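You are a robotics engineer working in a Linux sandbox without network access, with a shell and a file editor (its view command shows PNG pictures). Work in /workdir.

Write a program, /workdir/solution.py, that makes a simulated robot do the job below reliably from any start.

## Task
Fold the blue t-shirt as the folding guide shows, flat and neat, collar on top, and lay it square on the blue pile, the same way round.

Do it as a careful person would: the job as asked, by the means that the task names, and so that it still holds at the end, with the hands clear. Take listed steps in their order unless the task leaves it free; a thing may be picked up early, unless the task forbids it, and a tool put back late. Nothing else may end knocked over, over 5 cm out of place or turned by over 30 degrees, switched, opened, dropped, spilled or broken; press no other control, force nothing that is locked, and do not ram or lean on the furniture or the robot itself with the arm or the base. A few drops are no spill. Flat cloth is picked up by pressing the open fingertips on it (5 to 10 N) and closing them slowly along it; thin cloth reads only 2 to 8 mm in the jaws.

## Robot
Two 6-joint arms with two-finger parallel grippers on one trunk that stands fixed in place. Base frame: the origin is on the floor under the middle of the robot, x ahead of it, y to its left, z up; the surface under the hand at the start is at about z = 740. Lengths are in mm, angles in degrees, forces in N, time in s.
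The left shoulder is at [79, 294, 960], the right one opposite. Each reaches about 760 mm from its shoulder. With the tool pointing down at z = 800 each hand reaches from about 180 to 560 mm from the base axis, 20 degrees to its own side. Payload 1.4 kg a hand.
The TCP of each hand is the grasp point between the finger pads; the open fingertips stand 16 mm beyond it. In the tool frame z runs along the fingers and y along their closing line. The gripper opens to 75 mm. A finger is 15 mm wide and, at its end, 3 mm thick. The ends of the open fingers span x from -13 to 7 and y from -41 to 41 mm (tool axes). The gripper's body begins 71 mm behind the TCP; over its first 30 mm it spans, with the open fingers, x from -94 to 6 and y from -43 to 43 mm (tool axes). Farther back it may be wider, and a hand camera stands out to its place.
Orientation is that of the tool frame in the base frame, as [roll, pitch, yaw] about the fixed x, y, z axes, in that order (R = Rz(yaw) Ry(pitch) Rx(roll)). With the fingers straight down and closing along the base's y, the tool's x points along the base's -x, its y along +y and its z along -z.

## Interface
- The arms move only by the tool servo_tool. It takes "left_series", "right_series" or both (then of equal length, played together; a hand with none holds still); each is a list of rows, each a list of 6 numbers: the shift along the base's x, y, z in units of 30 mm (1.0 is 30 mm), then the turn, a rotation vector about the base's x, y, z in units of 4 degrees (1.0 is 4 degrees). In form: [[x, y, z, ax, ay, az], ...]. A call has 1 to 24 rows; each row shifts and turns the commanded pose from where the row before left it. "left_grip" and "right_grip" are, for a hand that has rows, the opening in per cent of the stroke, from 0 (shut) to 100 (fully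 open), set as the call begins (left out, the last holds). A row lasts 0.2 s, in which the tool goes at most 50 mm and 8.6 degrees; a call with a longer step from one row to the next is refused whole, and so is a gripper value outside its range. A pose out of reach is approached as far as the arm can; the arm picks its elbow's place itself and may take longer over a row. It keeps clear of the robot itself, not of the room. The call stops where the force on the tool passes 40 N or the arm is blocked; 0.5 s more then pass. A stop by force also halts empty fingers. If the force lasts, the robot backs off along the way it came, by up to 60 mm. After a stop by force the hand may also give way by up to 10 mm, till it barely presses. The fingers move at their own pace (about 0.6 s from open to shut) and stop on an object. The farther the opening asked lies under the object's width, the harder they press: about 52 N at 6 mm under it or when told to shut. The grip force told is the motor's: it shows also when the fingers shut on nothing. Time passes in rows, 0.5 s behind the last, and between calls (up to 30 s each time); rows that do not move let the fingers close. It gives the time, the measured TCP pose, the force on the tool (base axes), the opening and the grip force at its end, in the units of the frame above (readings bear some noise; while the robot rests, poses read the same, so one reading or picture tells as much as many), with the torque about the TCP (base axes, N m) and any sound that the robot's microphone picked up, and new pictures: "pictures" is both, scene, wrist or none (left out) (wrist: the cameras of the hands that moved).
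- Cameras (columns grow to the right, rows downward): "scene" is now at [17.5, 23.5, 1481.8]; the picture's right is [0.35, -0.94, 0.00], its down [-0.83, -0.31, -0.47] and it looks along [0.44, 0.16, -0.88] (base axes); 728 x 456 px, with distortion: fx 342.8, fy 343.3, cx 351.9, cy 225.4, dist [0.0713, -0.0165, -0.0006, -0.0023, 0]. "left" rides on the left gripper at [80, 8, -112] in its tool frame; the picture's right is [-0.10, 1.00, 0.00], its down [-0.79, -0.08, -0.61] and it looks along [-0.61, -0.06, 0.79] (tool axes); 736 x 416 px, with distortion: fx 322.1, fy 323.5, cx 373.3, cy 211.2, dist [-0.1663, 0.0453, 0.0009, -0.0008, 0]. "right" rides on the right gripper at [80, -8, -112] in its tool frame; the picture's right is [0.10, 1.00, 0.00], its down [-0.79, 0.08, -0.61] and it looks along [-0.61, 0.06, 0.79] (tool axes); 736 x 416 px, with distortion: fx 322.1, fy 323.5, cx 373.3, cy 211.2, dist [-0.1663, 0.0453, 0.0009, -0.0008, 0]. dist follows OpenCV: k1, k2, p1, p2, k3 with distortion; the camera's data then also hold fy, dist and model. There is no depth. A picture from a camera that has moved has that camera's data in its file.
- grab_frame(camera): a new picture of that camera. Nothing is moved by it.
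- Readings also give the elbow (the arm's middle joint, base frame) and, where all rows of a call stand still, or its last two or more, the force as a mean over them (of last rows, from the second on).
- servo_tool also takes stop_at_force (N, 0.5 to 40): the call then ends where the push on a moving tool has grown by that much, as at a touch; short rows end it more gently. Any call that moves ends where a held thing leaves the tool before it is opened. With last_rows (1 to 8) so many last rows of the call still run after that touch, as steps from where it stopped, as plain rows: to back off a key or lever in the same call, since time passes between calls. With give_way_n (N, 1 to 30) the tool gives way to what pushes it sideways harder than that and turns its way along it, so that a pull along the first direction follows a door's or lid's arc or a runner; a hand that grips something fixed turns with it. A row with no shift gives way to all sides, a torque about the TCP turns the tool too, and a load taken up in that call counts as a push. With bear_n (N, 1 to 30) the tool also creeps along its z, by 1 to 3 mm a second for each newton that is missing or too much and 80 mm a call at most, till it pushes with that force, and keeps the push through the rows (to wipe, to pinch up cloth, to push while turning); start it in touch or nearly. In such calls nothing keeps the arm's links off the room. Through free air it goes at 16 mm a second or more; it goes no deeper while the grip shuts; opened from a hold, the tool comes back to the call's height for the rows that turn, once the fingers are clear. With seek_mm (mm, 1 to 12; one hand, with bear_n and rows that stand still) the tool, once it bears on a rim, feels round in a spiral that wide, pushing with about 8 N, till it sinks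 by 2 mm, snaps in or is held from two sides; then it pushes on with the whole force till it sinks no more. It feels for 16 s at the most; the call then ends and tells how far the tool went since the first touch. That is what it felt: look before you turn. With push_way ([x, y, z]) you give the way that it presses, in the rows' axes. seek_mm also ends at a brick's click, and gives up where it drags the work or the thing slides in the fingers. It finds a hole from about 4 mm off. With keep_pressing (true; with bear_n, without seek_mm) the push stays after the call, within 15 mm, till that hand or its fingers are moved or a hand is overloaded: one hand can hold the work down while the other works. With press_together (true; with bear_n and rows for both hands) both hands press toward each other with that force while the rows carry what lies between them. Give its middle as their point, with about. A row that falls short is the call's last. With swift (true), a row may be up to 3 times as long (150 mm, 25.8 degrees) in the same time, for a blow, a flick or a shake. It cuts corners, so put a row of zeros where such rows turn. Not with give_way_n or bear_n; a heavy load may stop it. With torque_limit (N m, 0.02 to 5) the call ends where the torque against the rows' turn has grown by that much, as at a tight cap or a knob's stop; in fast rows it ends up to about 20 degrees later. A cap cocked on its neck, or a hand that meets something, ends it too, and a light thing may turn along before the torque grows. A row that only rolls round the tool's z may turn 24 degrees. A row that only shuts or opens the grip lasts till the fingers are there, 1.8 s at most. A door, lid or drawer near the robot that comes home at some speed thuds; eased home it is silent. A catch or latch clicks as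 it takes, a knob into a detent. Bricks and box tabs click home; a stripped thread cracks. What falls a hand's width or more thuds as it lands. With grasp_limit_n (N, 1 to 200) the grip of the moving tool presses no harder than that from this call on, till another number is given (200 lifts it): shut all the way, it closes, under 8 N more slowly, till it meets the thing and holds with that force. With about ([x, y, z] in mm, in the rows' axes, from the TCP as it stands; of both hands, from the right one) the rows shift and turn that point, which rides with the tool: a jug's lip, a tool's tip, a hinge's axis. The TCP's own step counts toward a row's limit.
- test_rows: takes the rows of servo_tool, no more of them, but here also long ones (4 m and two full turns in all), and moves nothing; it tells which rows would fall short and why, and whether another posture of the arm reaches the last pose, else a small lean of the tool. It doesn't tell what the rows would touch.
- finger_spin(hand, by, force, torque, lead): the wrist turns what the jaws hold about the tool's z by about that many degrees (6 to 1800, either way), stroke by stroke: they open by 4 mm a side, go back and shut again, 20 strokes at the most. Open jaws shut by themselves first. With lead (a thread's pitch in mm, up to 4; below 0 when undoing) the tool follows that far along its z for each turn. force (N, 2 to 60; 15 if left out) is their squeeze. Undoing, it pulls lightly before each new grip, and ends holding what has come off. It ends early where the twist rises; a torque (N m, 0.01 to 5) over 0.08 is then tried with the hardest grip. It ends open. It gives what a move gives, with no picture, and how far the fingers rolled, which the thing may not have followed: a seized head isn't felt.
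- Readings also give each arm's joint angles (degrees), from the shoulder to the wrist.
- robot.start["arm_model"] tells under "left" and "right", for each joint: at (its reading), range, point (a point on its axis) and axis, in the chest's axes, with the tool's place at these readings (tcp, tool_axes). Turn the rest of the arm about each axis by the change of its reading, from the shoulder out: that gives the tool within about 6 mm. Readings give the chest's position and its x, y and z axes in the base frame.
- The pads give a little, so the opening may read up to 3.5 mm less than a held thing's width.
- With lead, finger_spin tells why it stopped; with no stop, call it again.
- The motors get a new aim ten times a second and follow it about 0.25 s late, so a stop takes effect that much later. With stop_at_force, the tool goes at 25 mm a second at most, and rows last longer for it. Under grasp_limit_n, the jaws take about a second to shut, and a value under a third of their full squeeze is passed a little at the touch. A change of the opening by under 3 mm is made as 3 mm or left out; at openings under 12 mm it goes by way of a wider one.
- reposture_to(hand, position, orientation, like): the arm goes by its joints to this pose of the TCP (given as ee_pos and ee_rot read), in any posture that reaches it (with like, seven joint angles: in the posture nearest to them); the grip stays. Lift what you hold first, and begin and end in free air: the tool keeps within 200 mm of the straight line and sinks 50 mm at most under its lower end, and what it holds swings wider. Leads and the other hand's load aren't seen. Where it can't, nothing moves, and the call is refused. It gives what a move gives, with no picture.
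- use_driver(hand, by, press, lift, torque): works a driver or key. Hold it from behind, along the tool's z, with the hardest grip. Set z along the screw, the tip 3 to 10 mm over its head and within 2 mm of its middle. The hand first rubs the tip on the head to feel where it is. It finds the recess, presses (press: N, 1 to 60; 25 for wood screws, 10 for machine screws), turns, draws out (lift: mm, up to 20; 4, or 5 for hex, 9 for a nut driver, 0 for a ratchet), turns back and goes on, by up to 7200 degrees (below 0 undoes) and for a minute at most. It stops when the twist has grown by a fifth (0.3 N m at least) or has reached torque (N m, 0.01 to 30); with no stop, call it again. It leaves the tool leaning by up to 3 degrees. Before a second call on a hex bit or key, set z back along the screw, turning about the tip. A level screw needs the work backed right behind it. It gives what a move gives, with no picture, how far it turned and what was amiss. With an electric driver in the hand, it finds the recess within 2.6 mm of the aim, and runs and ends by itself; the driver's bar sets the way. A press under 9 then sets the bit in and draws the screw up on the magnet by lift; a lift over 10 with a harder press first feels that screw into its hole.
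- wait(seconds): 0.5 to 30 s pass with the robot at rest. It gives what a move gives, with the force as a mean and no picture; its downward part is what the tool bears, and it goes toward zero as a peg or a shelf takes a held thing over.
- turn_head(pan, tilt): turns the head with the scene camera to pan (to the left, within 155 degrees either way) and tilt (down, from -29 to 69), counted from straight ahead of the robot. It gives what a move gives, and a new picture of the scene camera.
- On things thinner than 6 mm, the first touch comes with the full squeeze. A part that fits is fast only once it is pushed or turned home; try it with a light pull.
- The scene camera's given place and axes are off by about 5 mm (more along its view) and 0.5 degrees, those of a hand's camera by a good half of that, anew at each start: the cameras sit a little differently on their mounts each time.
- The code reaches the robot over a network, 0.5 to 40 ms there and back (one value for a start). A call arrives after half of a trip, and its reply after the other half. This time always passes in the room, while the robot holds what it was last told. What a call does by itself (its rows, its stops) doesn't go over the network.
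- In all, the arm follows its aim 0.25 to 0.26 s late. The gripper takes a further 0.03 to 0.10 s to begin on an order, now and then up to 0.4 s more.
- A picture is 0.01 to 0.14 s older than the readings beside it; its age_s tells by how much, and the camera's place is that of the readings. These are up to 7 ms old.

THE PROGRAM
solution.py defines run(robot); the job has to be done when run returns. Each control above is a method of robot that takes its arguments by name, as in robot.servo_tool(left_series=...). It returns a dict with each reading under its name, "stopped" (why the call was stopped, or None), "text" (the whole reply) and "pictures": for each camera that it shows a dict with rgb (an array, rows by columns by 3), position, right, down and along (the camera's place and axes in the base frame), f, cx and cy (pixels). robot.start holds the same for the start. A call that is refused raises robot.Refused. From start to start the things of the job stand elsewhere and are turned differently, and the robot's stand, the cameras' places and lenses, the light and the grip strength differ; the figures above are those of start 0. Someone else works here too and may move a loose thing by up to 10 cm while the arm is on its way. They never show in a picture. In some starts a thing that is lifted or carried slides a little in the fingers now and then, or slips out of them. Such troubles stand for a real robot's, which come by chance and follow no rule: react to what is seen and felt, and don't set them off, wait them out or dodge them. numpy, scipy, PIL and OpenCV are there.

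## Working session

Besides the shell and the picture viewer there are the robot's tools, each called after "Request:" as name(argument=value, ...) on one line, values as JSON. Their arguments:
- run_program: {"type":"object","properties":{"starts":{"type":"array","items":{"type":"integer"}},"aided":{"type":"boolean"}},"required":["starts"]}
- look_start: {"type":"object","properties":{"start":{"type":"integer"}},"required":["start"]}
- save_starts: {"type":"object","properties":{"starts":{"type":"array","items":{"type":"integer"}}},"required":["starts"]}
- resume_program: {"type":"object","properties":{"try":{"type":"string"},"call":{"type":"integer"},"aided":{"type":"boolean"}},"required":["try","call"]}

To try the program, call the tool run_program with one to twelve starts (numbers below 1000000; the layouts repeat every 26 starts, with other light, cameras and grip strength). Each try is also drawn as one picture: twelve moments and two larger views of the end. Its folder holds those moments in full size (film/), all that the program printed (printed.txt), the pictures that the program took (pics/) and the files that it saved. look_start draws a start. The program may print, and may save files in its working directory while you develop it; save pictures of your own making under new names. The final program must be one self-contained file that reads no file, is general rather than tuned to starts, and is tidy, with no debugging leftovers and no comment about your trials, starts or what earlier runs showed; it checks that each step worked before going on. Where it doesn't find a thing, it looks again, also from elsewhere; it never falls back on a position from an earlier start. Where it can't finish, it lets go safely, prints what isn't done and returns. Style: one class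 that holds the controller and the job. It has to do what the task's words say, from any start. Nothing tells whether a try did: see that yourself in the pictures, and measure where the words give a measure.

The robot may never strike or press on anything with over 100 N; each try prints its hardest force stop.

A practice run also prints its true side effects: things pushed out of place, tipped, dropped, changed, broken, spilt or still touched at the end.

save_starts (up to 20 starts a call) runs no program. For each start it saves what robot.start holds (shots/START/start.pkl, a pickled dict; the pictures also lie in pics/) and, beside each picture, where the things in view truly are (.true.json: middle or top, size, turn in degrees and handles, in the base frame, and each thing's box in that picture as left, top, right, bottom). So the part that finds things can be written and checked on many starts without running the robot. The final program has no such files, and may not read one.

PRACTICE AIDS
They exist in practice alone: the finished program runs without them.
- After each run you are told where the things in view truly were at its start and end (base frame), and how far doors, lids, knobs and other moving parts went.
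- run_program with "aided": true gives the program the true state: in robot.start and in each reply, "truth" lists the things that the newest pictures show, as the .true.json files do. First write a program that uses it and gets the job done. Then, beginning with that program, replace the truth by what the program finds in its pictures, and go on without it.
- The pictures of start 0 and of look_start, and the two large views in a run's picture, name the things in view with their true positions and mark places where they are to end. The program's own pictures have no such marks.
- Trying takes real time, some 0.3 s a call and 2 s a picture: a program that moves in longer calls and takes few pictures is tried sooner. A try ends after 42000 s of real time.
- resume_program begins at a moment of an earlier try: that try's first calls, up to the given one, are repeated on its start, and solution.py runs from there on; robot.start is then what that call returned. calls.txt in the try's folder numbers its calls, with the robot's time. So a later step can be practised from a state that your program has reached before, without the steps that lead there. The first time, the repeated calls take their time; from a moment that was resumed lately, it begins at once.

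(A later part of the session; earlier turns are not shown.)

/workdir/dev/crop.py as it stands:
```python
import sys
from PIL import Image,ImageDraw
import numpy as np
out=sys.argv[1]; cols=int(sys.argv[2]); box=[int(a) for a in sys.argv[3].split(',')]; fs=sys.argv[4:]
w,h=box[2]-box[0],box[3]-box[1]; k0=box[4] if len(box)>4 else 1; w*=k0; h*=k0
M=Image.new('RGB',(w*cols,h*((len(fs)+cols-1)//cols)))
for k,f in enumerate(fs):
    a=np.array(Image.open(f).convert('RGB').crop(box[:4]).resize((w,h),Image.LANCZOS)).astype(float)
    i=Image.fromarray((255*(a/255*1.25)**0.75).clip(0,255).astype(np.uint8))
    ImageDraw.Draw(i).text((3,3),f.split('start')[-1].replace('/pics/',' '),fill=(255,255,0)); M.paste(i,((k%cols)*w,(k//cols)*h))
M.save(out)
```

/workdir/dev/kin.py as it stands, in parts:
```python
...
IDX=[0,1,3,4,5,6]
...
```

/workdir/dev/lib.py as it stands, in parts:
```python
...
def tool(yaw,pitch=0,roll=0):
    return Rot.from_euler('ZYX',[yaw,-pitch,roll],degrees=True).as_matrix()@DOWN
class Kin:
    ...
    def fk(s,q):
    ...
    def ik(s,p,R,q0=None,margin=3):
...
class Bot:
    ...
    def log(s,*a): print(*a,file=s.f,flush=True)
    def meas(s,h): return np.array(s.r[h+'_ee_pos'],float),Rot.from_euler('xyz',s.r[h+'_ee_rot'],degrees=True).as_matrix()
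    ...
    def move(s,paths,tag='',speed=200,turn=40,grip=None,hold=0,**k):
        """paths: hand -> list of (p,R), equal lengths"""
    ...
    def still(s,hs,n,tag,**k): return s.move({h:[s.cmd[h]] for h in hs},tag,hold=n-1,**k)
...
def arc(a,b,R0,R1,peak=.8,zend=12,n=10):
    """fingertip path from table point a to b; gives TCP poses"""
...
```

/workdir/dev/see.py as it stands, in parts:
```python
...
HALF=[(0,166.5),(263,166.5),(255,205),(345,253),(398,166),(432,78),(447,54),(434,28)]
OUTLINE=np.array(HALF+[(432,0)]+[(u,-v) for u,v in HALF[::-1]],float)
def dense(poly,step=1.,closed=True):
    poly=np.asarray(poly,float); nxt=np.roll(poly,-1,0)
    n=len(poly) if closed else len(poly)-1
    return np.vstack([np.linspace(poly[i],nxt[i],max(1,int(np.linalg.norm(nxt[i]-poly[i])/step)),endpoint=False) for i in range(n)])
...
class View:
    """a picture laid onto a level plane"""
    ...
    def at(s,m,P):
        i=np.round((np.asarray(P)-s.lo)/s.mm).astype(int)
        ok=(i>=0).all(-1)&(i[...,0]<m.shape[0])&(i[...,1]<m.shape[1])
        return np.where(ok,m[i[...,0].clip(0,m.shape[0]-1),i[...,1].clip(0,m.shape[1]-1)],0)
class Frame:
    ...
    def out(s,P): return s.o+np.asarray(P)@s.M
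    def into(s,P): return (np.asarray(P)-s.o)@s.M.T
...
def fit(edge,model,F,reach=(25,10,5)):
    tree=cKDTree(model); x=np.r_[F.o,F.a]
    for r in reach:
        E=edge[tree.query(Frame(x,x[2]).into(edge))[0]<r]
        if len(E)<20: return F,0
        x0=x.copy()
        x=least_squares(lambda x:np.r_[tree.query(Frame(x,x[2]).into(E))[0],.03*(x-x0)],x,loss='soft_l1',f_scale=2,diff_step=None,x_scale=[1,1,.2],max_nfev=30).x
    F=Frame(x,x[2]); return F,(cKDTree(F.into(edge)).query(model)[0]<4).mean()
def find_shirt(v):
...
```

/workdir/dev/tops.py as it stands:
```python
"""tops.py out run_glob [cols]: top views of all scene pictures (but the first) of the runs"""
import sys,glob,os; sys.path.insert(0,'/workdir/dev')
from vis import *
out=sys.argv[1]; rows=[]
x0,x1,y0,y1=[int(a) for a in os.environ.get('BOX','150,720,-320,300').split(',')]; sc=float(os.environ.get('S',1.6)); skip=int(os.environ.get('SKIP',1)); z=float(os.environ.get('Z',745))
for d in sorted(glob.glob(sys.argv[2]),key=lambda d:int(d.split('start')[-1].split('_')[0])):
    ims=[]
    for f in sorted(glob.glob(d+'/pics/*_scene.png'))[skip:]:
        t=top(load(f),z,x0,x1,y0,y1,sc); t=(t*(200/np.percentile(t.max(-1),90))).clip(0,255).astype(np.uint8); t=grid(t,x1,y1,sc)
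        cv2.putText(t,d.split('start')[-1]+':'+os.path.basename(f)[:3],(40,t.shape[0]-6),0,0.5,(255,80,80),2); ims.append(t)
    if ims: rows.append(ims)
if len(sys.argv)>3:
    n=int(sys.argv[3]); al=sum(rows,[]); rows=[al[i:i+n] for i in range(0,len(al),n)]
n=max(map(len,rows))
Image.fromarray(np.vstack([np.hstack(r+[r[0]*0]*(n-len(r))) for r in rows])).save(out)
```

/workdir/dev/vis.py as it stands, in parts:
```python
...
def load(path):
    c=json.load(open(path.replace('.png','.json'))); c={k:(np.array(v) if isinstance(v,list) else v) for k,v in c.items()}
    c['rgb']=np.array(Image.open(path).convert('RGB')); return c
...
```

View /tmp/a.png

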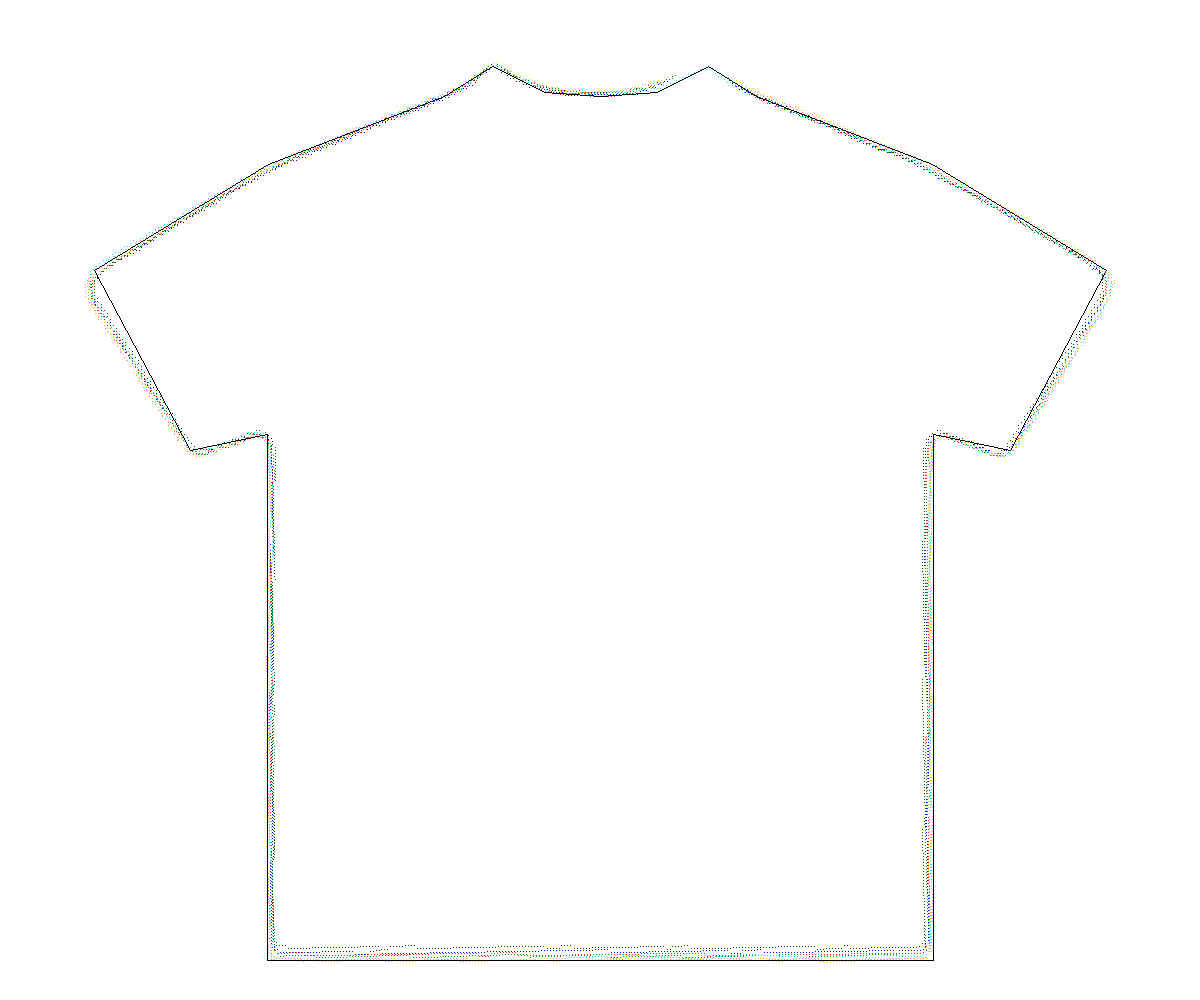

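```bash
cd /workdir/dev; sed -i 's/^HALF=.*/HALF=[(0,165),(261,165),(250,204),(333,256),(342,253),(394,166),(429,78),(444,54),(433,28)]/; s/\[(432,0)\]/[(430,0)]/' see.py
cat > bot2.py <<'EOF'
BASE={'left':np.array([60.,300]),'right':np.array([60.,-300])}
def unit(a): a=np.asarray(a,float); return a/np.linalg.norm(a)
def ang(d): return np.degrees(np.arctan2(d[1],d[0]))
def wrap(a): return (a+180)%360-180
def tip(xy,h,R): return (np.r_[xy,TABLE+h]-16*R[:,2],R)
class Bot2(Bot):
    def __init__(s,robot):
        super().__init__(robot)
        s.kin={h:Kin(robot.start['arm_model'][h]) for h in H}; s.bias=np.zeros(2); s.v=None
    def q(s,h): return np.array(s.r[h+'_joint angles'])[IDX]
    def ok(s,h,poses):
        q=None
        for p,R in poses:
            if q is None:
                a=ang(p[:2]-BASE[h])*(1 if h=='right' else -1); q=np.array([a,40,110,30,90,0.])
            q,e=s.kin[h].ik(p,R,q)
            if e>1 or q[2]<22: return None
        return q
    def joint_way(s,h,pose,q0=None,n=8):
        k=s.kin[h]; q0=s.q(h) if q0 is None else q0; q1=s.ok(h,[pose])
        if q1 is None: return [pose]*n
        return [k.fk(q0+(q1-q0)*i/n)[:2] for i in range(1,n)]+[pose]
    def park(s,hs=H,first=None):
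        P={'left':(np.array([260,470,950.]),tool(20)),'right':(np.array([200,-600,950.]),tool(-30))}; way={}
        for h in hs:
            pre=list(first[h]) if first else []; p,R=pre[-1] if pre else s.cmd[h]
            d=p[:2]-BASE[h]; n=np.linalg.norm(d); up=(np.r_[BASE[h]+d*(n-(30 if n>450 else 0))/n,max(p[2],870)],R)
            way[h]=pre+[up]+s.joint_way(h,P[h],s.kin[h].ik(*up,s.q(h))[0],4)
        s.move(way,'park',speed=245)
    def look(s,z=743):
        t=super().look(); s.v=View(s.seen['pictures']['scene'],z); return t
    def refine(s,h,xy,z=743,scene=None):
        scene=scene or s.v; c=xy+s.bias; R=60; S=24
        w=View(s.r['pictures'][h],z,c-R,c+R+.5,1.)
        g=np.exp(-.5*(np.arange(-R,R+1)/30.)**2)
        sign=lambda v:np.where(v.cloth>0,1.,-1.*(cv2.dilate(v.table,np.ones((7,7),np.uint8))>0)).astype(np.float32)
        T=sign(w)*np.outer(g,g).astype(np.float32)
        G=np.stack(np.meshgrid(*[np.arange(-R-S,R+S+1)]*2,indexing='ij'),-1)
        I=cv2.GaussianBlur(scene.at(sign(scene),xy+G).astype(np.float32),(0,0),1.5)
        sc=cv2.matchTemplate(I,T,cv2.TM_CCORR); d=np.arange(-S,S+1); sc=sc-.5*(d[:,None]**2+d[None]**2)
        i=np.unravel_index(sc.argmax(),sc.shape); b=s.bias-(np.array(i)-S)
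        s.log('   refine',h,xy.round(),'bias',b,'match %.2f'%(sc.max()/np.abs(T).sum())); return b
    def pinch(s,G,opening=32,force=7,pics='wrist',top=3,z=743):
        """G: hand -> (xy as the head sees it, R); gives each hand's bias"""
        hs=list(G)
        s.move({h:s.joint_way(h,tip(G[h][0]+s.bias,90,G[h][1]),n=4)+[tip(G[h][0]+s.bias,top+25,G[h][1])] for h in hs},'over',speed=245,grip=opening,pictures='wrist')
        B={h:s.refine(h,G[h][0],z) for h in hs}; s.bias=np.mean(list(B.values()),0); way={}
        for h in hs:
            p,R=tip(G[h][0]+B[h],top+10,G[h][1]); way[h]=[(p-(s.meas(h)[0]-s.cmd[h][0])*[.5,.5,1],R)]
        s.move(way,'near',speed=100)
        s.still(hs,6,'bear',bear_n=force,push_way=[0,0,-1],pictures=pics)
        s.still(hs,1,'shut',bear_n=force,push_way=[0,0,-1],grip=0,pictures=pics)
        for h in hs: s.cmd[h]=(np.r_[s.cmd[h][0][:2],s.meas(h)[0][2]-4],s.cmd[h][1])
        return B
    def side_fold(s,h,side,a,n,b,m,peak=.8,zend=14,sweep=35,bite=19,opening=32,pull=0):
        """a: point of the edge, n its outward normal; b, m: where they are to lie"""
        g=a-n*(bite-opening/2); e=b-m*bite; y0=ang(side*n)-90; y1=ang(-side*m)-90; best=None
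        for p0 in ((-20,-10,0) if g[0]<270 else (0,10,20,30,38)):
            if s.ok(h,[tip(g+s.bias,z,tool(y0,p0)) for z in (30,0)]) is not None: break
        for p1,r1 in [(p,0) for p in (p0,p0+10,p0+20,p0+30,40) if p<=40]+[(40,10),(40,20),(40,30)]:
            R1=tool(y1,p1,r1*(1 if h=='right' else -1))
            way=arc(g+s.bias,e+s.bias,tool(y0,p0),R1,peak,zend)
            if s.ok(h,way+[tip(e+s.bias+m*sweep,zend,R1)]) is not None: break
        s.log('   fold',h,g.round(),e.round(),round(y0),p0,round(y1),p1,r1)
        s.pinch({h:(g,tool(y0,p0))},opening)
        if s.r[h+'_gripper_width']<.6: s.log('EMPTY'); s.move({h:[tip(g+s.bias,40,tool(y0,p0))]},'up',grip=30); s.park([h]); return False
        way=arc(g+s.bias,e+s.bias,tool(y0,p0),R1,peak,zend)
        way=[(p+np.r_[s.F.U*pull*np.sin(np.pi*(i+1)/len(way)),0],R) for i,(p,R) in enumerate(way)]
        s.move({h:way},'arc',speed=200,pictures='wrist')
        s.still([h],1,'open',grip=22)
        s.move({h:[tip(e+s.bias+m*sweep,zend,R1),tip(e+s.bias+m*sweep*.5,zend+60,R1)]},'sweep',speed=150,pictures='wrist')
        s.park([h]); return True
    def cuff(s,side,down=48):
        E=s.F.into(s.v.edge); E=E[(E[:,0]>170)&(E[:,0]<400)&(side*E[:,1]>110)&(side*E[:,1]<275)]
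        c=E[np.argmax(side*E[:,1]+.15*E[:,0])]; d=np.linalg.norm(E-c,axis=1)
        L=E[(d>18)&(d<80)&(E[:,0]<c[0]-.5*d)]; mid=L.mean(0); t=np.linalg.svd(L-mid)[2][0]; t*=-np.sign(t[0])
        a=mid+t*((c-mid)@t+down); n=np.array([t[1],-t[0]]); n*=np.sign(n[1])*side
        return s.F.out(a),n@s.F.M
    def refit(s,done):
        M=dense(OUTLINE,.5); keep=np.ones(len(M),bool)
        for side in done: keep&=side*M[:,1]<72
        s.F,q=fit(s.v.edge,M[keep],s.F,(15,8,4)); 
        E=s.F.into(s.v.edge); E=E[(abs(E[:,1])<270)]
        prof=lambda side:[int(max([side*w for u,w in E if abs(u-u0)<3 and side*w<(260 if side not in done else 200)],default=0)) for u0 in (10,50,100,150,200,250,300,350,400)]
        s.log('   frame',s.F,round(q,2),prof(1),prof(-1))
EOF
cat > e2.py <<'EOF'
def run(robot):
    b=Bot2(robot); v=(b.start//26)%6
    b.park(); b.r=robot.turn_head(pan=-8,tilt=62); b.n+=1
    b.look(); b.F,q=find_shirt(b.v); b.refit([]); W=92; done=[]
    for side,h in ((1,'left'),(-1,'right')):
        done.append(side)
        def sleeve(down=48,du=0,**k):
            F=b.F; a,n=b.cuff(side,down); t=unit([250-336,204-256]); u,w=np.array([338,256])+t*down
            m=np.array([t[1],side*t[0]]); 
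            b.side_fold(h,side,a,n,F(u+du,side*(2*W-w)),m@F.M,**k); b.look(); b.refit(done)
        def corner(u=28,**k):
            F=b.F; b.side_fold(h,side,F(u,side*165),side*F.V,F(u,side*(2*W-165)),-side*F.V,**k); b.look(); b.refit(done)
        if v==0: sleeve(du=30 if side>0 else 45,peak=1.,sweep=25)
        if v==1: sleeve(down=62,du=25,peak=.85 if side>0 else 1.05,pull=25,sweep=25)
        if v==2: corner(); sleeve(sweep=30)
        if v==3: corner(u=20 if side>0 else 40,zend=22,sweep=15,bite=16,opening=28); sleeve(down=35,peak=.9,zend=25,sweep=15,bite=16,opening=28)
EOF
cat lib.py see.py bot2.py e2.py > ../solution.py
cat > fake.py <<'EOF'
"""dry run of solution.py with still pictures, to catch slips of the pen"""
import sys,os,pickle,copy,numpy as np,glob
sys.path.insert(0,'/workdir/dev'); from vis import load
from scipy.spatial.transform import Rotation as Rot
st=int(sys.argv[1]); os.makedirs(f'/tmp/f_start{st}',exist_ok=True); os.chdir(f'/tmp/f_start{st}')
ns={}; exec(compile(open('/workdir/solution.py').read(),'solution.py','exec'),ns)
import kin
class R:
    class Refused(Exception): pass
    def __init__(s):
        s.start=pickle.load(open(f'/workdir/shots/{st%26}/start.pkl','rb')); s.r=copy.deepcopy(s.start); s.k=kin.K
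        if len(sys.argv)>2: s.r['pictures']['scene']=load(sys.argv[2])
    def servo_tool(s,**a):
        for h in ('left','right'):
            rows=a.get(h+'_series')
            if rows is None: continue
            assert 1<=len(rows)<=24
            p=np.array(s.r[h+'_ee_pos']); M=Rot.from_euler('xyz',s.r[h+'_ee_rot'],degrees=True); q=np.array(s.r[h+'_joint angles'])[kin.IDX]
            for i,w in enumerate(np.array(rows,float)):
                assert np.linalg.norm(w[:3])*30<=50.01 and np.linalg.norm(w[3:])*4<=8.601,w
                p=p+30*w[:3]; M=Rot.from_rotvec(4*w[3:],degrees=True)*M; q,e=s.k[h].ik(p,M.as_matrix(),q,0)
                if e>3: print('unreachable',h,p.round(),q.round(),round(e))
            s.r[h+'_ee_pos']=list(p.round(1)); s.r[h+'_ee_rot']=list(M.as_euler('xyz',degrees=True)); s.r[h+'_joint angles']=list(np.insert(q,2,0))
            if h+'_grip' in a: s.r[h+'_gripper_width']=max(2.5,a[h+'_grip']*.75)
        s.r['time_s']+=.5+.2*len(rows if rows is not None else a['left_series']); return copy.deepcopy(s.r)
    def turn_head(s,**a): return copy.deepcopy(s.r)
    def grab_frame(s,**a): return copy.deepcopy(s.r)
    def wait(s,**a): return copy.deepcopy(s.r)
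    def test_rows(s,**a): return {'text':'ok','stopped':None}
r=R(); ns['run'](r); print('time',r.r['time_s'])
EOF
for s in 24 76; do python3 fake.py $s /workdir/runs/005_start24/pics/002_scene.png; grep -E "fold|frame" /tmp/f_start$s/log.txt; done
```

```text
time 35.1
   frame Frame(225.1,-14.5,-1.91) 0.97 [165, 164, 166, 166, 165, 206, 239, 246, 159] [166, 165, 165, 165, 164, 206, 238, 247, 158]
   fold left [529. 207.] [561. -57.] 31 0 -33 40 0
   frame Frame(225.0,-15.1,-2.05) 0.95 [165, 165, 167, 167, 166, 199, -233, -237, 161] [166, 164, 164, 164, 163, 204, 236, 245, 159]
   fold right [ 514. -255.] [578.   3.] -34 0 29 30 0
   frame Frame(224.8,-14.0,-1.96) 0.84 [164, 164, 166, 166, 165, 199, -235, -239, 159] [167, 165, 165, 165, 165, 199, -235, -237, 161]
time 61.70000000000001
   frame Frame(225.1,-14.5,-1.91) 0.97 [165, 164, 166, 166, 165, 206, 239, 246, 159] [166, 165, 165, 165, 164, 206, 238, 247, 158]
   fold left [259. 146.] [254.  23.] -2 -20 -2 -20 0
   frame Frame(225.0,-15.1,-2.05) 0.95 [165, 165, 167, 167, 166, 199, -233, -237, 161] [166, 164, 164, 164, 163, 204, 236, 245, 159]
   fold left [529. 207.] [530. -57.] 31 0 -33 30 0
   frame Frame(225.0,-15.1,-2.05) 0.95 [165, 165, 167, 167, 166, 199, -233, -237, 161] [166, 164, 164, 164, 163, 204, 236, 245, 159]
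   fold right [ 247. -178.] [252. -54.] -2 -20 -2 -20 0
   frame Frame(224.8,-14.0,-1.96) 0.84 [164, 164, 166, 166, 165, 199, -235, -239, 159] [167, 165, 165, 165, 165, 199, -235, -237, 161]
   fold right [ 514. -255.] [532.   6.] -34 0 29 20 0
   frame Frame(224.8,-13.5,-2.09) 0.84 [164, 164, 165, 166, 165, 199, -235, -239, 160] [167, 166, 166, 165, 165, 199, -236, -238, 161]
```

Request:
run_program(starts=[24,50,76,102], aided=true)

```text
start 24: the program ran to its end; ended at 38 s after 21 calls; force stops 0; side effects: none; picture: runs/006_start24/film.png
truly, at the start (base frame, mm): blue t-shirt middle [454.0, -22.0, 742.0], its own corners (two of the hem, then the upper outer ends) [[218.0, -183.0, 742.0], [227.0, 150.0, 742.0], [573.0, 227.0, 742.0], [563.0, -277.0, 743.0]], the middle of its top edge [657.0, -27.0, 742.0], 100% lying open; folded blue t-shirt middle [338.0, -425.0, 792.0], turned -98.0 degrees; folded blue t-shirt middle [340.0, -433.0, 771.0], turned -97.0 degrees; folded blue t-shirt middle [346.0, -430.0, 750.0], turned -100.0 degrees; folding guide middle [756.0, -175.0, 873.0], turned -95.0 degrees
truly, at the end (base frame, mm): blue t-shirt middle [474.0, -27.0, 751.0], its own corners (two of the hem, then the upper outer ends) [[264.0, -92.0, 757.0], [289.0, 117.0, 742.0], [585.0, -72.0, 752.0], [616.0, 11.0, 758.0]], the middle of its top edge [657.0, -27.0, 742.0], 50% lying open; folded blue t-shirt middle [338.0, -425.0, 792.0], turned -98.0 degrees; folded blue t-shirt middle [340.0, -433.0, 771.0], turned -97.0 degrees; folded blue t-shirt middle [346.0, -430.0, 750.0], turned -100.0 degrees

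start 50: the program ran to its end; ended at 37 s after 21 calls; force stops 0; side effects: none; picture: runs/006_start50/film.png
truly, at the start (base frame, mm): blue t-shirt middle [454.0, -22.0, 742.0], its own corners (two of the hem, then the upper outer ends) [[218.0, -183.0, 742.0], [227.0, 150.0, 742.0], [573.0, 227.0, 742.0], [563.0, -277.0, 743.0]], the middle of its top edge [657.0, -27.0, 742.0], 100% lying open; folded blue t-shirt middle [338.0, -425.0, 792.0], turned -98.0 degrees; folded blue t-shirt middle [340.0, -433.0, 771.0], turned -97.0 degrees; folded blue t-shirt middle [346.0, -430.0, 750.0], turned -100.0 degrees; folding guide middle [756.0, -175.0, 873.0], turned -95.0 degrees
truly, at the end (base frame, mm): blue t-shirt middle [476.0, -28.0, 748.0], its own corners (two of the hem, then the upper outer ends) [[307.0, -184.0, 746.0], [261.0, 50.0, 757.0], [583.0, -84.0, 752.0], [545.0, -25.0, 772.0]], the middle of its top edge [657.0, -28.0, 742.0], 52% lying open; folded blue t-shirt middle [338.0, -425.0, 792.0], turned -98.0 degrees; folded blue t-shirt middle [340.0, -433.0, 771.0], turned -97.0 degrees; folded blue t-shirt middle [346.0, -430.0, 750.0], turned -100.0 degrees

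start 76: the program ran to its end; ended at 75 s after 39 calls; force stops 0; side effects: none; picture: runs/006_start76/film.png
truly, at the start (base frame, mm): blue t-shirt middle [454.0, -22.0, 742.0], its own corners (two of the hem, then the upper outer ends) [[218.0, -183.0, 742.0], [227.0, 150.0, 742.0], [573.0, 227.0, 742.0], [563.0, -277.0, 743.0]], the middle of its top edge [657.0, -27.0, 742.0], 100% lying open; folded blue t-shirt middle [338.0, -425.0, 792.0], turned -98.0 degrees; folded blue t-shirt middle [340.0, -433.0, 771.0], turned -97.0 degrees; folded blue t-shirt middle [346.0, -430.0, 750.0], turned -100.0 degrees
truly, at the end (base frame, mm): blue t-shirt middle [448.0, -28.0, 749.0], its own corners (two of the hem, then the upper outer ends) [[238.0, -38.0, 750.0], [229.0, 7.0, 761.0], [539.0, -62.0, 766.0], [560.0, 27.0, 765.0]], the middle of its top edge [653.0, -26.0, 743.0], 50% lying open; folded blue t-shirt middle [338.0, -425.0, 792.0], turned -98.0 degrees; folded blue t-shirt middle [340.0, -433.0, 771.0], turned -97.0 degrees; folded blue t-shirt middle [346.0, -430.0, 750.0], turned -100.0 degrees

start 102: the program ran to its end; ended at 65 s after 37 calls; force stops 0; side effects: none; picture: runs/006_start102/film.png
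truly, at the start (base frame, mm): blue t-shirt middle [454.0, -22.0, 742.0], its own corners (two of the hem, then the upper outer ends) [[218.0, -183.0, 742.0], [227.0, 150.0, 742.0], [573.0, 227.0, 742.0], [563.0, -277.0, 743.0]], the middle of its top edge [657.0, -27.0, 742.0], 100% lying open; folded blue t-shirt middle [338.0, -425.0, 792.0], turned -98.0 degrees; folded blue t-shirt middle [340.0, -433.0, 771.0], turned -97.0 degrees; folded blue t-shirt middle [346.0, -430.0, 750.0], turned -100.0 degrees
truly, at the end (base frame, mm): blue t-shirt middle [451.0, -27.0, 748.0], its own corners (two of the hem, then the upper outer ends) [[260.0, -170.0, 742.0], [233.0, 5.0, 758.0], [540.0, -96.0, 754.0], [566.0, 29.0, 758.0]], the middle of its top edge [655.0, -31.0, 742.0], 54% lying open; folded blue t-shirt middle [338.0, -425.0, 792.0], turned -98.0 degrees; folded blue t-shirt middle [340.0, -433.0, 771.0], turned -97.0 degrees; folded blue t-shirt middle [346.0, -430.0, 750.0], turned -100.0 degrees
```

```bash
cd /workdir; SKIP=2 S=1.4 BOX=180,700,-300,260 python3 dev/tops.py /tmp/a.png 'runs/006_*'; for s in 24 50 76 102; do echo == $s; grep -E "fold|frame|refine|EMPTY|!|shut|look" runs/006_start$s/log.txt | sed -E "s/look.*(top_z': [0-9.]*).*own_corners': (.*), 'lies.*/\1 \2/; s/shut.*w ([0-9.]+) .*(real.*)/shut \1 \2/; s/\.0//g" | cut -c1-170; done
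```

```text
== 24
3 top_z': 750 [[218, -183, 742], [227, 150, 742], [573, 227, 742], [563, -277, 743]]
   frame Frame(225.5,-14.5,-1.91) 0.98 [166, 166, 166, 165, 165, 204, 239, 245, 159] [165, 165, 165, 165, 165, 208, 238, 245, 158]
   fold left [530. 207.] [561. -57.] 31 0 -33 40 0
   refine left [530. 207.] bias [-11.   1.] match 0.94
7 shut 2.2 real 81 
12 top_z': 785 [[219, -176, 742], [300, 143, 742], [582, -73, 760], [565, -274, 742]]
   frame Frame(227.3,-11.6,-2.17) 0.87 [22, 121, 144, 117, 86, 73, 75, 75, 74] [163, 163, 164, 165, 165, 205, 236, 245, 154]
   fold right [ 517. -253.] [580.   6.] -33 0 29 30 0
   refine right [ 517. -253.] bias [-4.  4.] match 0.92
16 shut 2 real 325 
21 top_z': 785 [[264, -92, 757], [289, 117, 742], [585, -72, 752], [616, 11, 758]]
   frame Frame(226.2,-15.3,-1.67) 0.44 [0, 99, 124, 111, 90, 76, 78, 78, 76] [0, 116, 118, 104, 91, 74, 79, 87, 91]
== 50
3 top_z': 750 [[218, -183, 742], [227, 150, 742], [573, 227, 742], [563, -277, 743]]
   frame Frame(227.8,-12.6,-1.84) 0.98 [163, 162, 162, 163, 163, 203, 236, 241, 157] [164, 164, 162, 162, 164, 205, 235, 243, 154]
   fold left [518. 199.] [547. -46.] 31 0 -33 30 0
   refine left [518. 199.] bias [-5.  2.] match 0.95
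7 shut 2.8 real 82 
12 top_z': 767 [[219, -169, 742], [260, 81, 756], [582, -87, 758], [565, -274, 742]]
   frame Frame(229.8,-5.9,-2.24) 0.72 [-23, 122, 110, 97, 82, 71, 79, 85, 90] [158, 161, 164, 165, 166, 206, 236, 246, 157]
   fold right [ 507. -240.] [550.   5.] -33 0 29 30 0
   refine right [ 507. -240.] bias [-6. -1.] match 0.94
16 shut 2 real 297 
21 top_z': 775 [[307, -184, 746], [261, 50, 757], [583, -84, 752], [545, -25, 772]]
   frame Frame(228.3,-12.3,-1.76) 0.47 [0, 99, 96, 92, 84, 77, 84, 90, 92] [0, 122, 154, 113, 101, 88, 82, 91, 95]
== 76
3 top_z': 750 [[218, -183, 742], [227, 150, 742], [573, 227, 742], [563, -277, 743]]
   frame Frame(227.8,-23.1,-2.34) 0.98 [166, 166, 165, 165, 164, 206, 239, 244, 159] [165, 165, 165, 166, 165, 205, 239, 246, 161]
   fold left [262. 138.] [257.  14.] -2 -20 -2 -20 0
   refine left [262. 138.] bias [-7. 12.] match 0.91
7 shut 1.9 real 91 
12 top_z': 769 [[222, -181, 742], [231, 9, 762], [518, 195, 742], [555, -272, 741]]
   frame Frame(228.2,-20,-2.18) 0.9 [82, 85, 85, 85, 93, 187, -237, 163, 110] [165, 165, 165, 164, 163, 206, 240, 233, 155]
   fold left [486. 152.] [534. -63.] 49 0 -33 30 0
   refine left [486. 152.] bias [-7. 11.] match 0.96
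16 shut 2.2 real 310 
21 top_z': 777 [[222, -181, 742], [232, 11, 761], [538, -78, 776], [555, -272, 741]]
   frame Frame(228,-19.9,-2.21) 0.91 [80, 79, 79, 79, 78, 76, 73, 67, 74] [165, 165, 165, 165, 163, 205, 240, 233, 155]
   fold right [ 250. -183.] [255. -59.] -2 -20 -2 -20 0
   refine right [ 250. -183.] bias [-3. 13.] match 0.93
25 shut 2.2 real 486 
30 top_z': 775 [[236, -43, 750], [228, 6, 761], [538, -85, 773], [525, -252, 742]]
   frame Frame(224.8,-29,-0.99) 0.89 [84, 82, 80, 79, 77, 75, 73, 66, 73] [87, 93, 96, 101, 107, 190, -71, 187, 129]
   fold right [ 485. -231.] [532.  -3.] -48 0 30 20 0
   refine right [ 485. -231.] bias [-1. 17.] match 0.91
34 shut 2.2 real 591 
39 top_z': 789 [[238, -38, 750], [229, 7, 761], [539, -62, 766], [560, 27, 765]]
   frame Frame(226.3,-30.5,-1.23) 0.94 [87, 87, 85, 84, 82, 82, 78, 72, 78] [84, 86, 91, 90, 91, 90, 86, 83, 76]
== 102
3 top_z': 750 [[218, -183, 742], [227, 150, 742], [573, 227, 742], [563, -277, 743]]
   frame Frame(219.5,-17,-0.93) 0.98 [164, 164, 164, 163, 162, 204, 236, 238, 153] [164, 163, 162, 163, 162, 203, 236, 239, 152]
   fold left [242. 146.] [240.  18.] -1 -20 -1 -20 0
   refine left [242. 146.] bias [2. 9.] match 0.95
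7 shut 2 real 114 
12 top_z': 766 [[216, -172, 742], [232, 20, 759], [530, 203, 742], [557, -273, 742]]
   frame Frame(219.9,-4.4,-2.17) 0.95 [81, 84, 84, 86, 99, 183, -234, 169, 114] [166, 166, 165, 165, 165, 205, 237, 240, 153]
   fold left [492. 181.] [534. -57.] 48 0 -33 30 0
   refine left [492. 181.] bias [4. 2.] match 0.95
16 shut 2 real 315 
21 top_z': 762 [[216, -172, 742], [234, 14, 758], [539, -91, 757], [557, -273, 742]]
   frame Frame(219.8,-4.5,-2.16) 0.95 [81, 84, 84, 85, 85, 85, 81, 79, 78] [166, 166, 165, 165, 165, 205, 237, 240, 153]
   fold right [ 254. -169.] [258. -41.] -2 -20 -2 -20 0
   refine right [ 254. -169.] bias [-1.  0.] match 0.93
25 shut 0 real 479 
EMPTY
28 top_z': 762 [[219, -182, 742], [232, 5, 758], [539, -94, 756], [556, -273, 742]]
   frame Frame(218.8,-13.5,-13) 0.85 [81, 83, 85, 86, 86, 85, 81, 79, 77] [166, 164, 163, 162, 161, 189, -81, -79, 147]
   fold right [ 515. -254.] [536.  21.] -34 0 30 30 0
   refine right [ 515. -254.] bias [ 0. -4.] match 0.93
32 shut 2 real 525 
37 top_z': 784 [[260, -170, 742], [233, 5, 758], [540, -96, 754], [566, 29, 758]]
   frame Frame(220.3,-14,-1.11) 0.82 [80, 84, 86, 85, 85, 83, 81, 77, 74] [116, 147, 113, 94, 91, 89, 86, 84, 77]
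```

View /tmp/a.png

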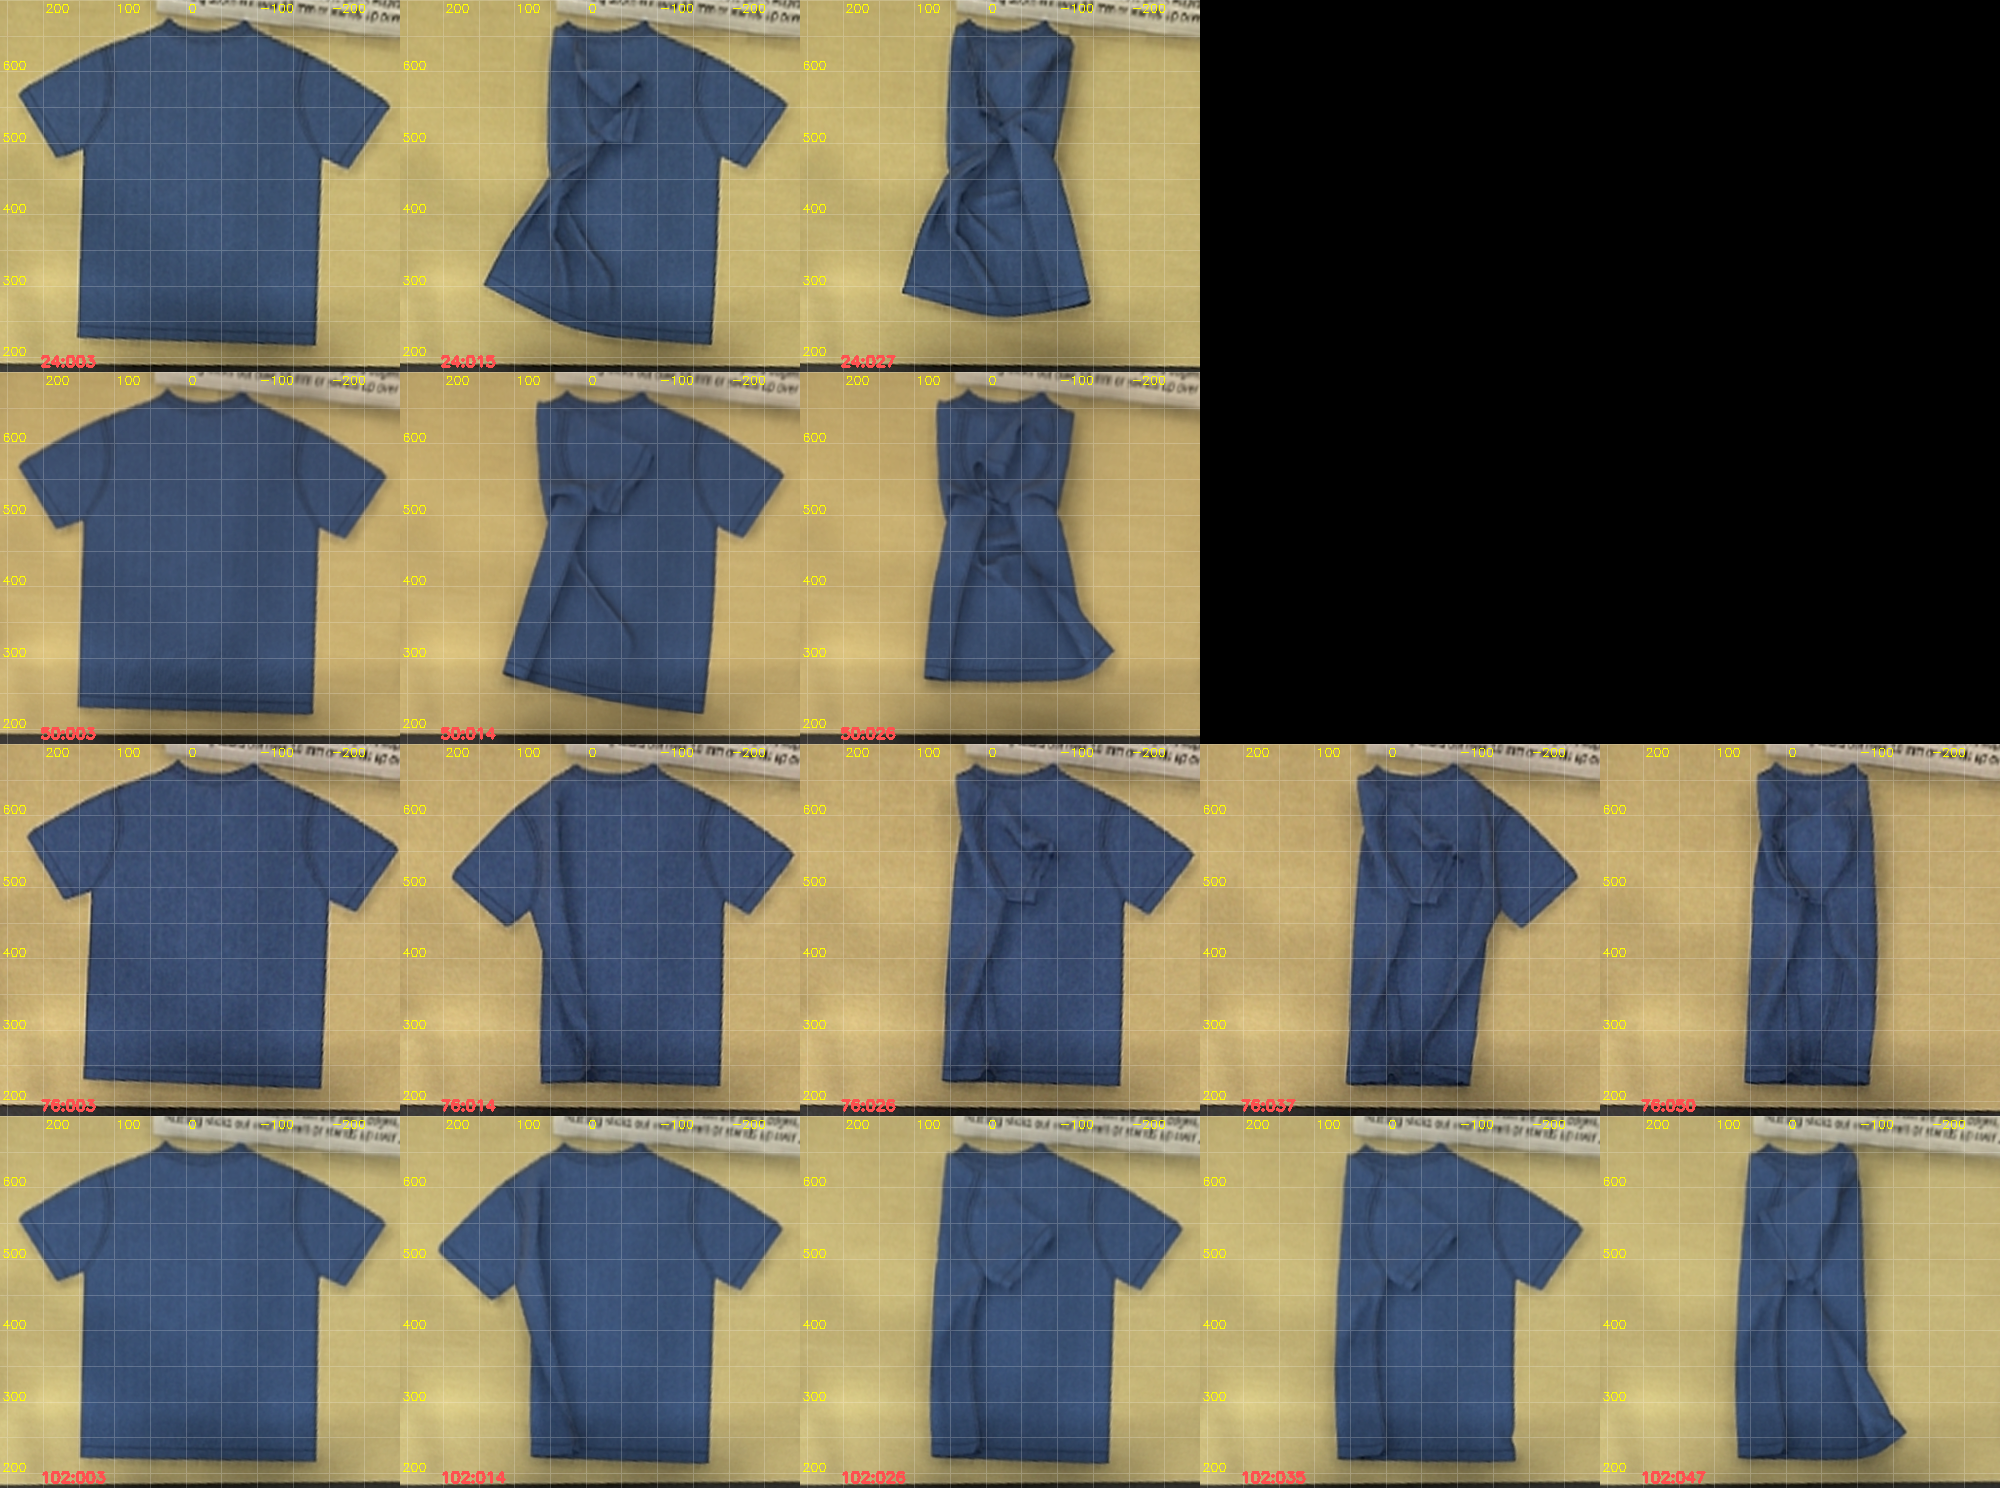

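```bash
cd /workdir; python3 dev/crop.py /tmp/a.png 5 200,40,540,280 $(ls runs/006_start102/pics/*_left.png | sed -n 2,11p) $(ls runs/006_start102/pics/*_right.png | sed -n 2,4p) $(ls runs/006_start102/pics/*_right.png | sed -n 8,9p) $(ls runs/006_start76/pics/*_right.png | sed -n 2,11p); grep -E "^2[2-5] " runs/006_start102/log.txt | cut -c1-170; grep -E "^(4|5|6|7|8|9|10|11) " runs/006_start102/log.txt | cut -c1-170; tail -4 runs/006_start102/log.txt | grep -o "real.*"
```

```text
22 over r t 39.9 [ 261.9 -165.1  783.9] off [-1.2  2.   0.9] [-0.2 -0.1  0.3] F [0.3, 0.3, 1.3] w 28.5  real 448 
23 near r t 40.6 [ 257.6 -167.6  766.5] off [-1.1  2.5 -0.7] [-0.3  0.   0.2] F [-1.0, 0.0, 0.4] w 28.5  real 449 
24 bear r t 42.4 [ 254.2 -166.7  756.2] off [ -4.5   3.4 -11. ] [ 0.1  1.3 -0.3] F [1.3, 0.3, 8.9] w 28.5  real 466 
25 shut r t 43.3 [ 252.7 -165.4  756. ] off [ -6.    4.7 -11.2] [ 0.6  1.9 -0.6] F [0.6, 0.4, 9.5] w 0.0  real 479 
4 over l t 7.2 [246.6 145.2 786.5] off [-1.  -0.4  3.5] [ 0.1 -0.2 -0.3] F [0.6, 0.3, 1.6] w 28.1  real 13 
5 near l t 8.2 [248.8 153.7 767.8] off [-1.3 -1.1  3.2] [0.  0.1 0.3] F [-0.6, -1.1, 1.2] w 28.1  real 22 
6 bear l t 9.9 [246.9 153.1 762.9] off [-3.2 -1.7 -1.7] [-0.3  1.   0.4] F [0.5, 0.8, 6.4] w 28.1  real 67 
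7 shut l t 11.6 [245.4 152.  763.1] off [-4.7 -2.8 -1.5] [-0.8  1.3  0.6] F [1.2, -0.5, 8.6] w 2.0  real 114 
8 arc l t 14.2 [247.5  28.1 775.4] off [-0.   1.5 -1.6] [ 0.2 -0.3 -0.4] F [-1.2, 1.7, 1.3] w 2.0  real 184 
9 open l t 15.1 [247.4  27.5 775.8] off [-0.1  0.9 -1.2] [ 0.2 -0.3 -0.2] F [-0.5, 1.9, 0.0] w 21.8  real 205 
10 sweep l t 16.4 [246.6  19.8 832.3] off [-0.8  0.7 -4.7] [ 0.4 -0.2 -0.1] F [0.3, -0.9, -1.8] w 21.8  real 239 
11 park l t 19.5 [260.7 469.5 947.1] off [ 0.7 -0.5 -2.9] [ 0.  -0.1  0.3] F [1.4, 1.2, 0.1] w 21.8  real 243 
real 593 
real 599 
```

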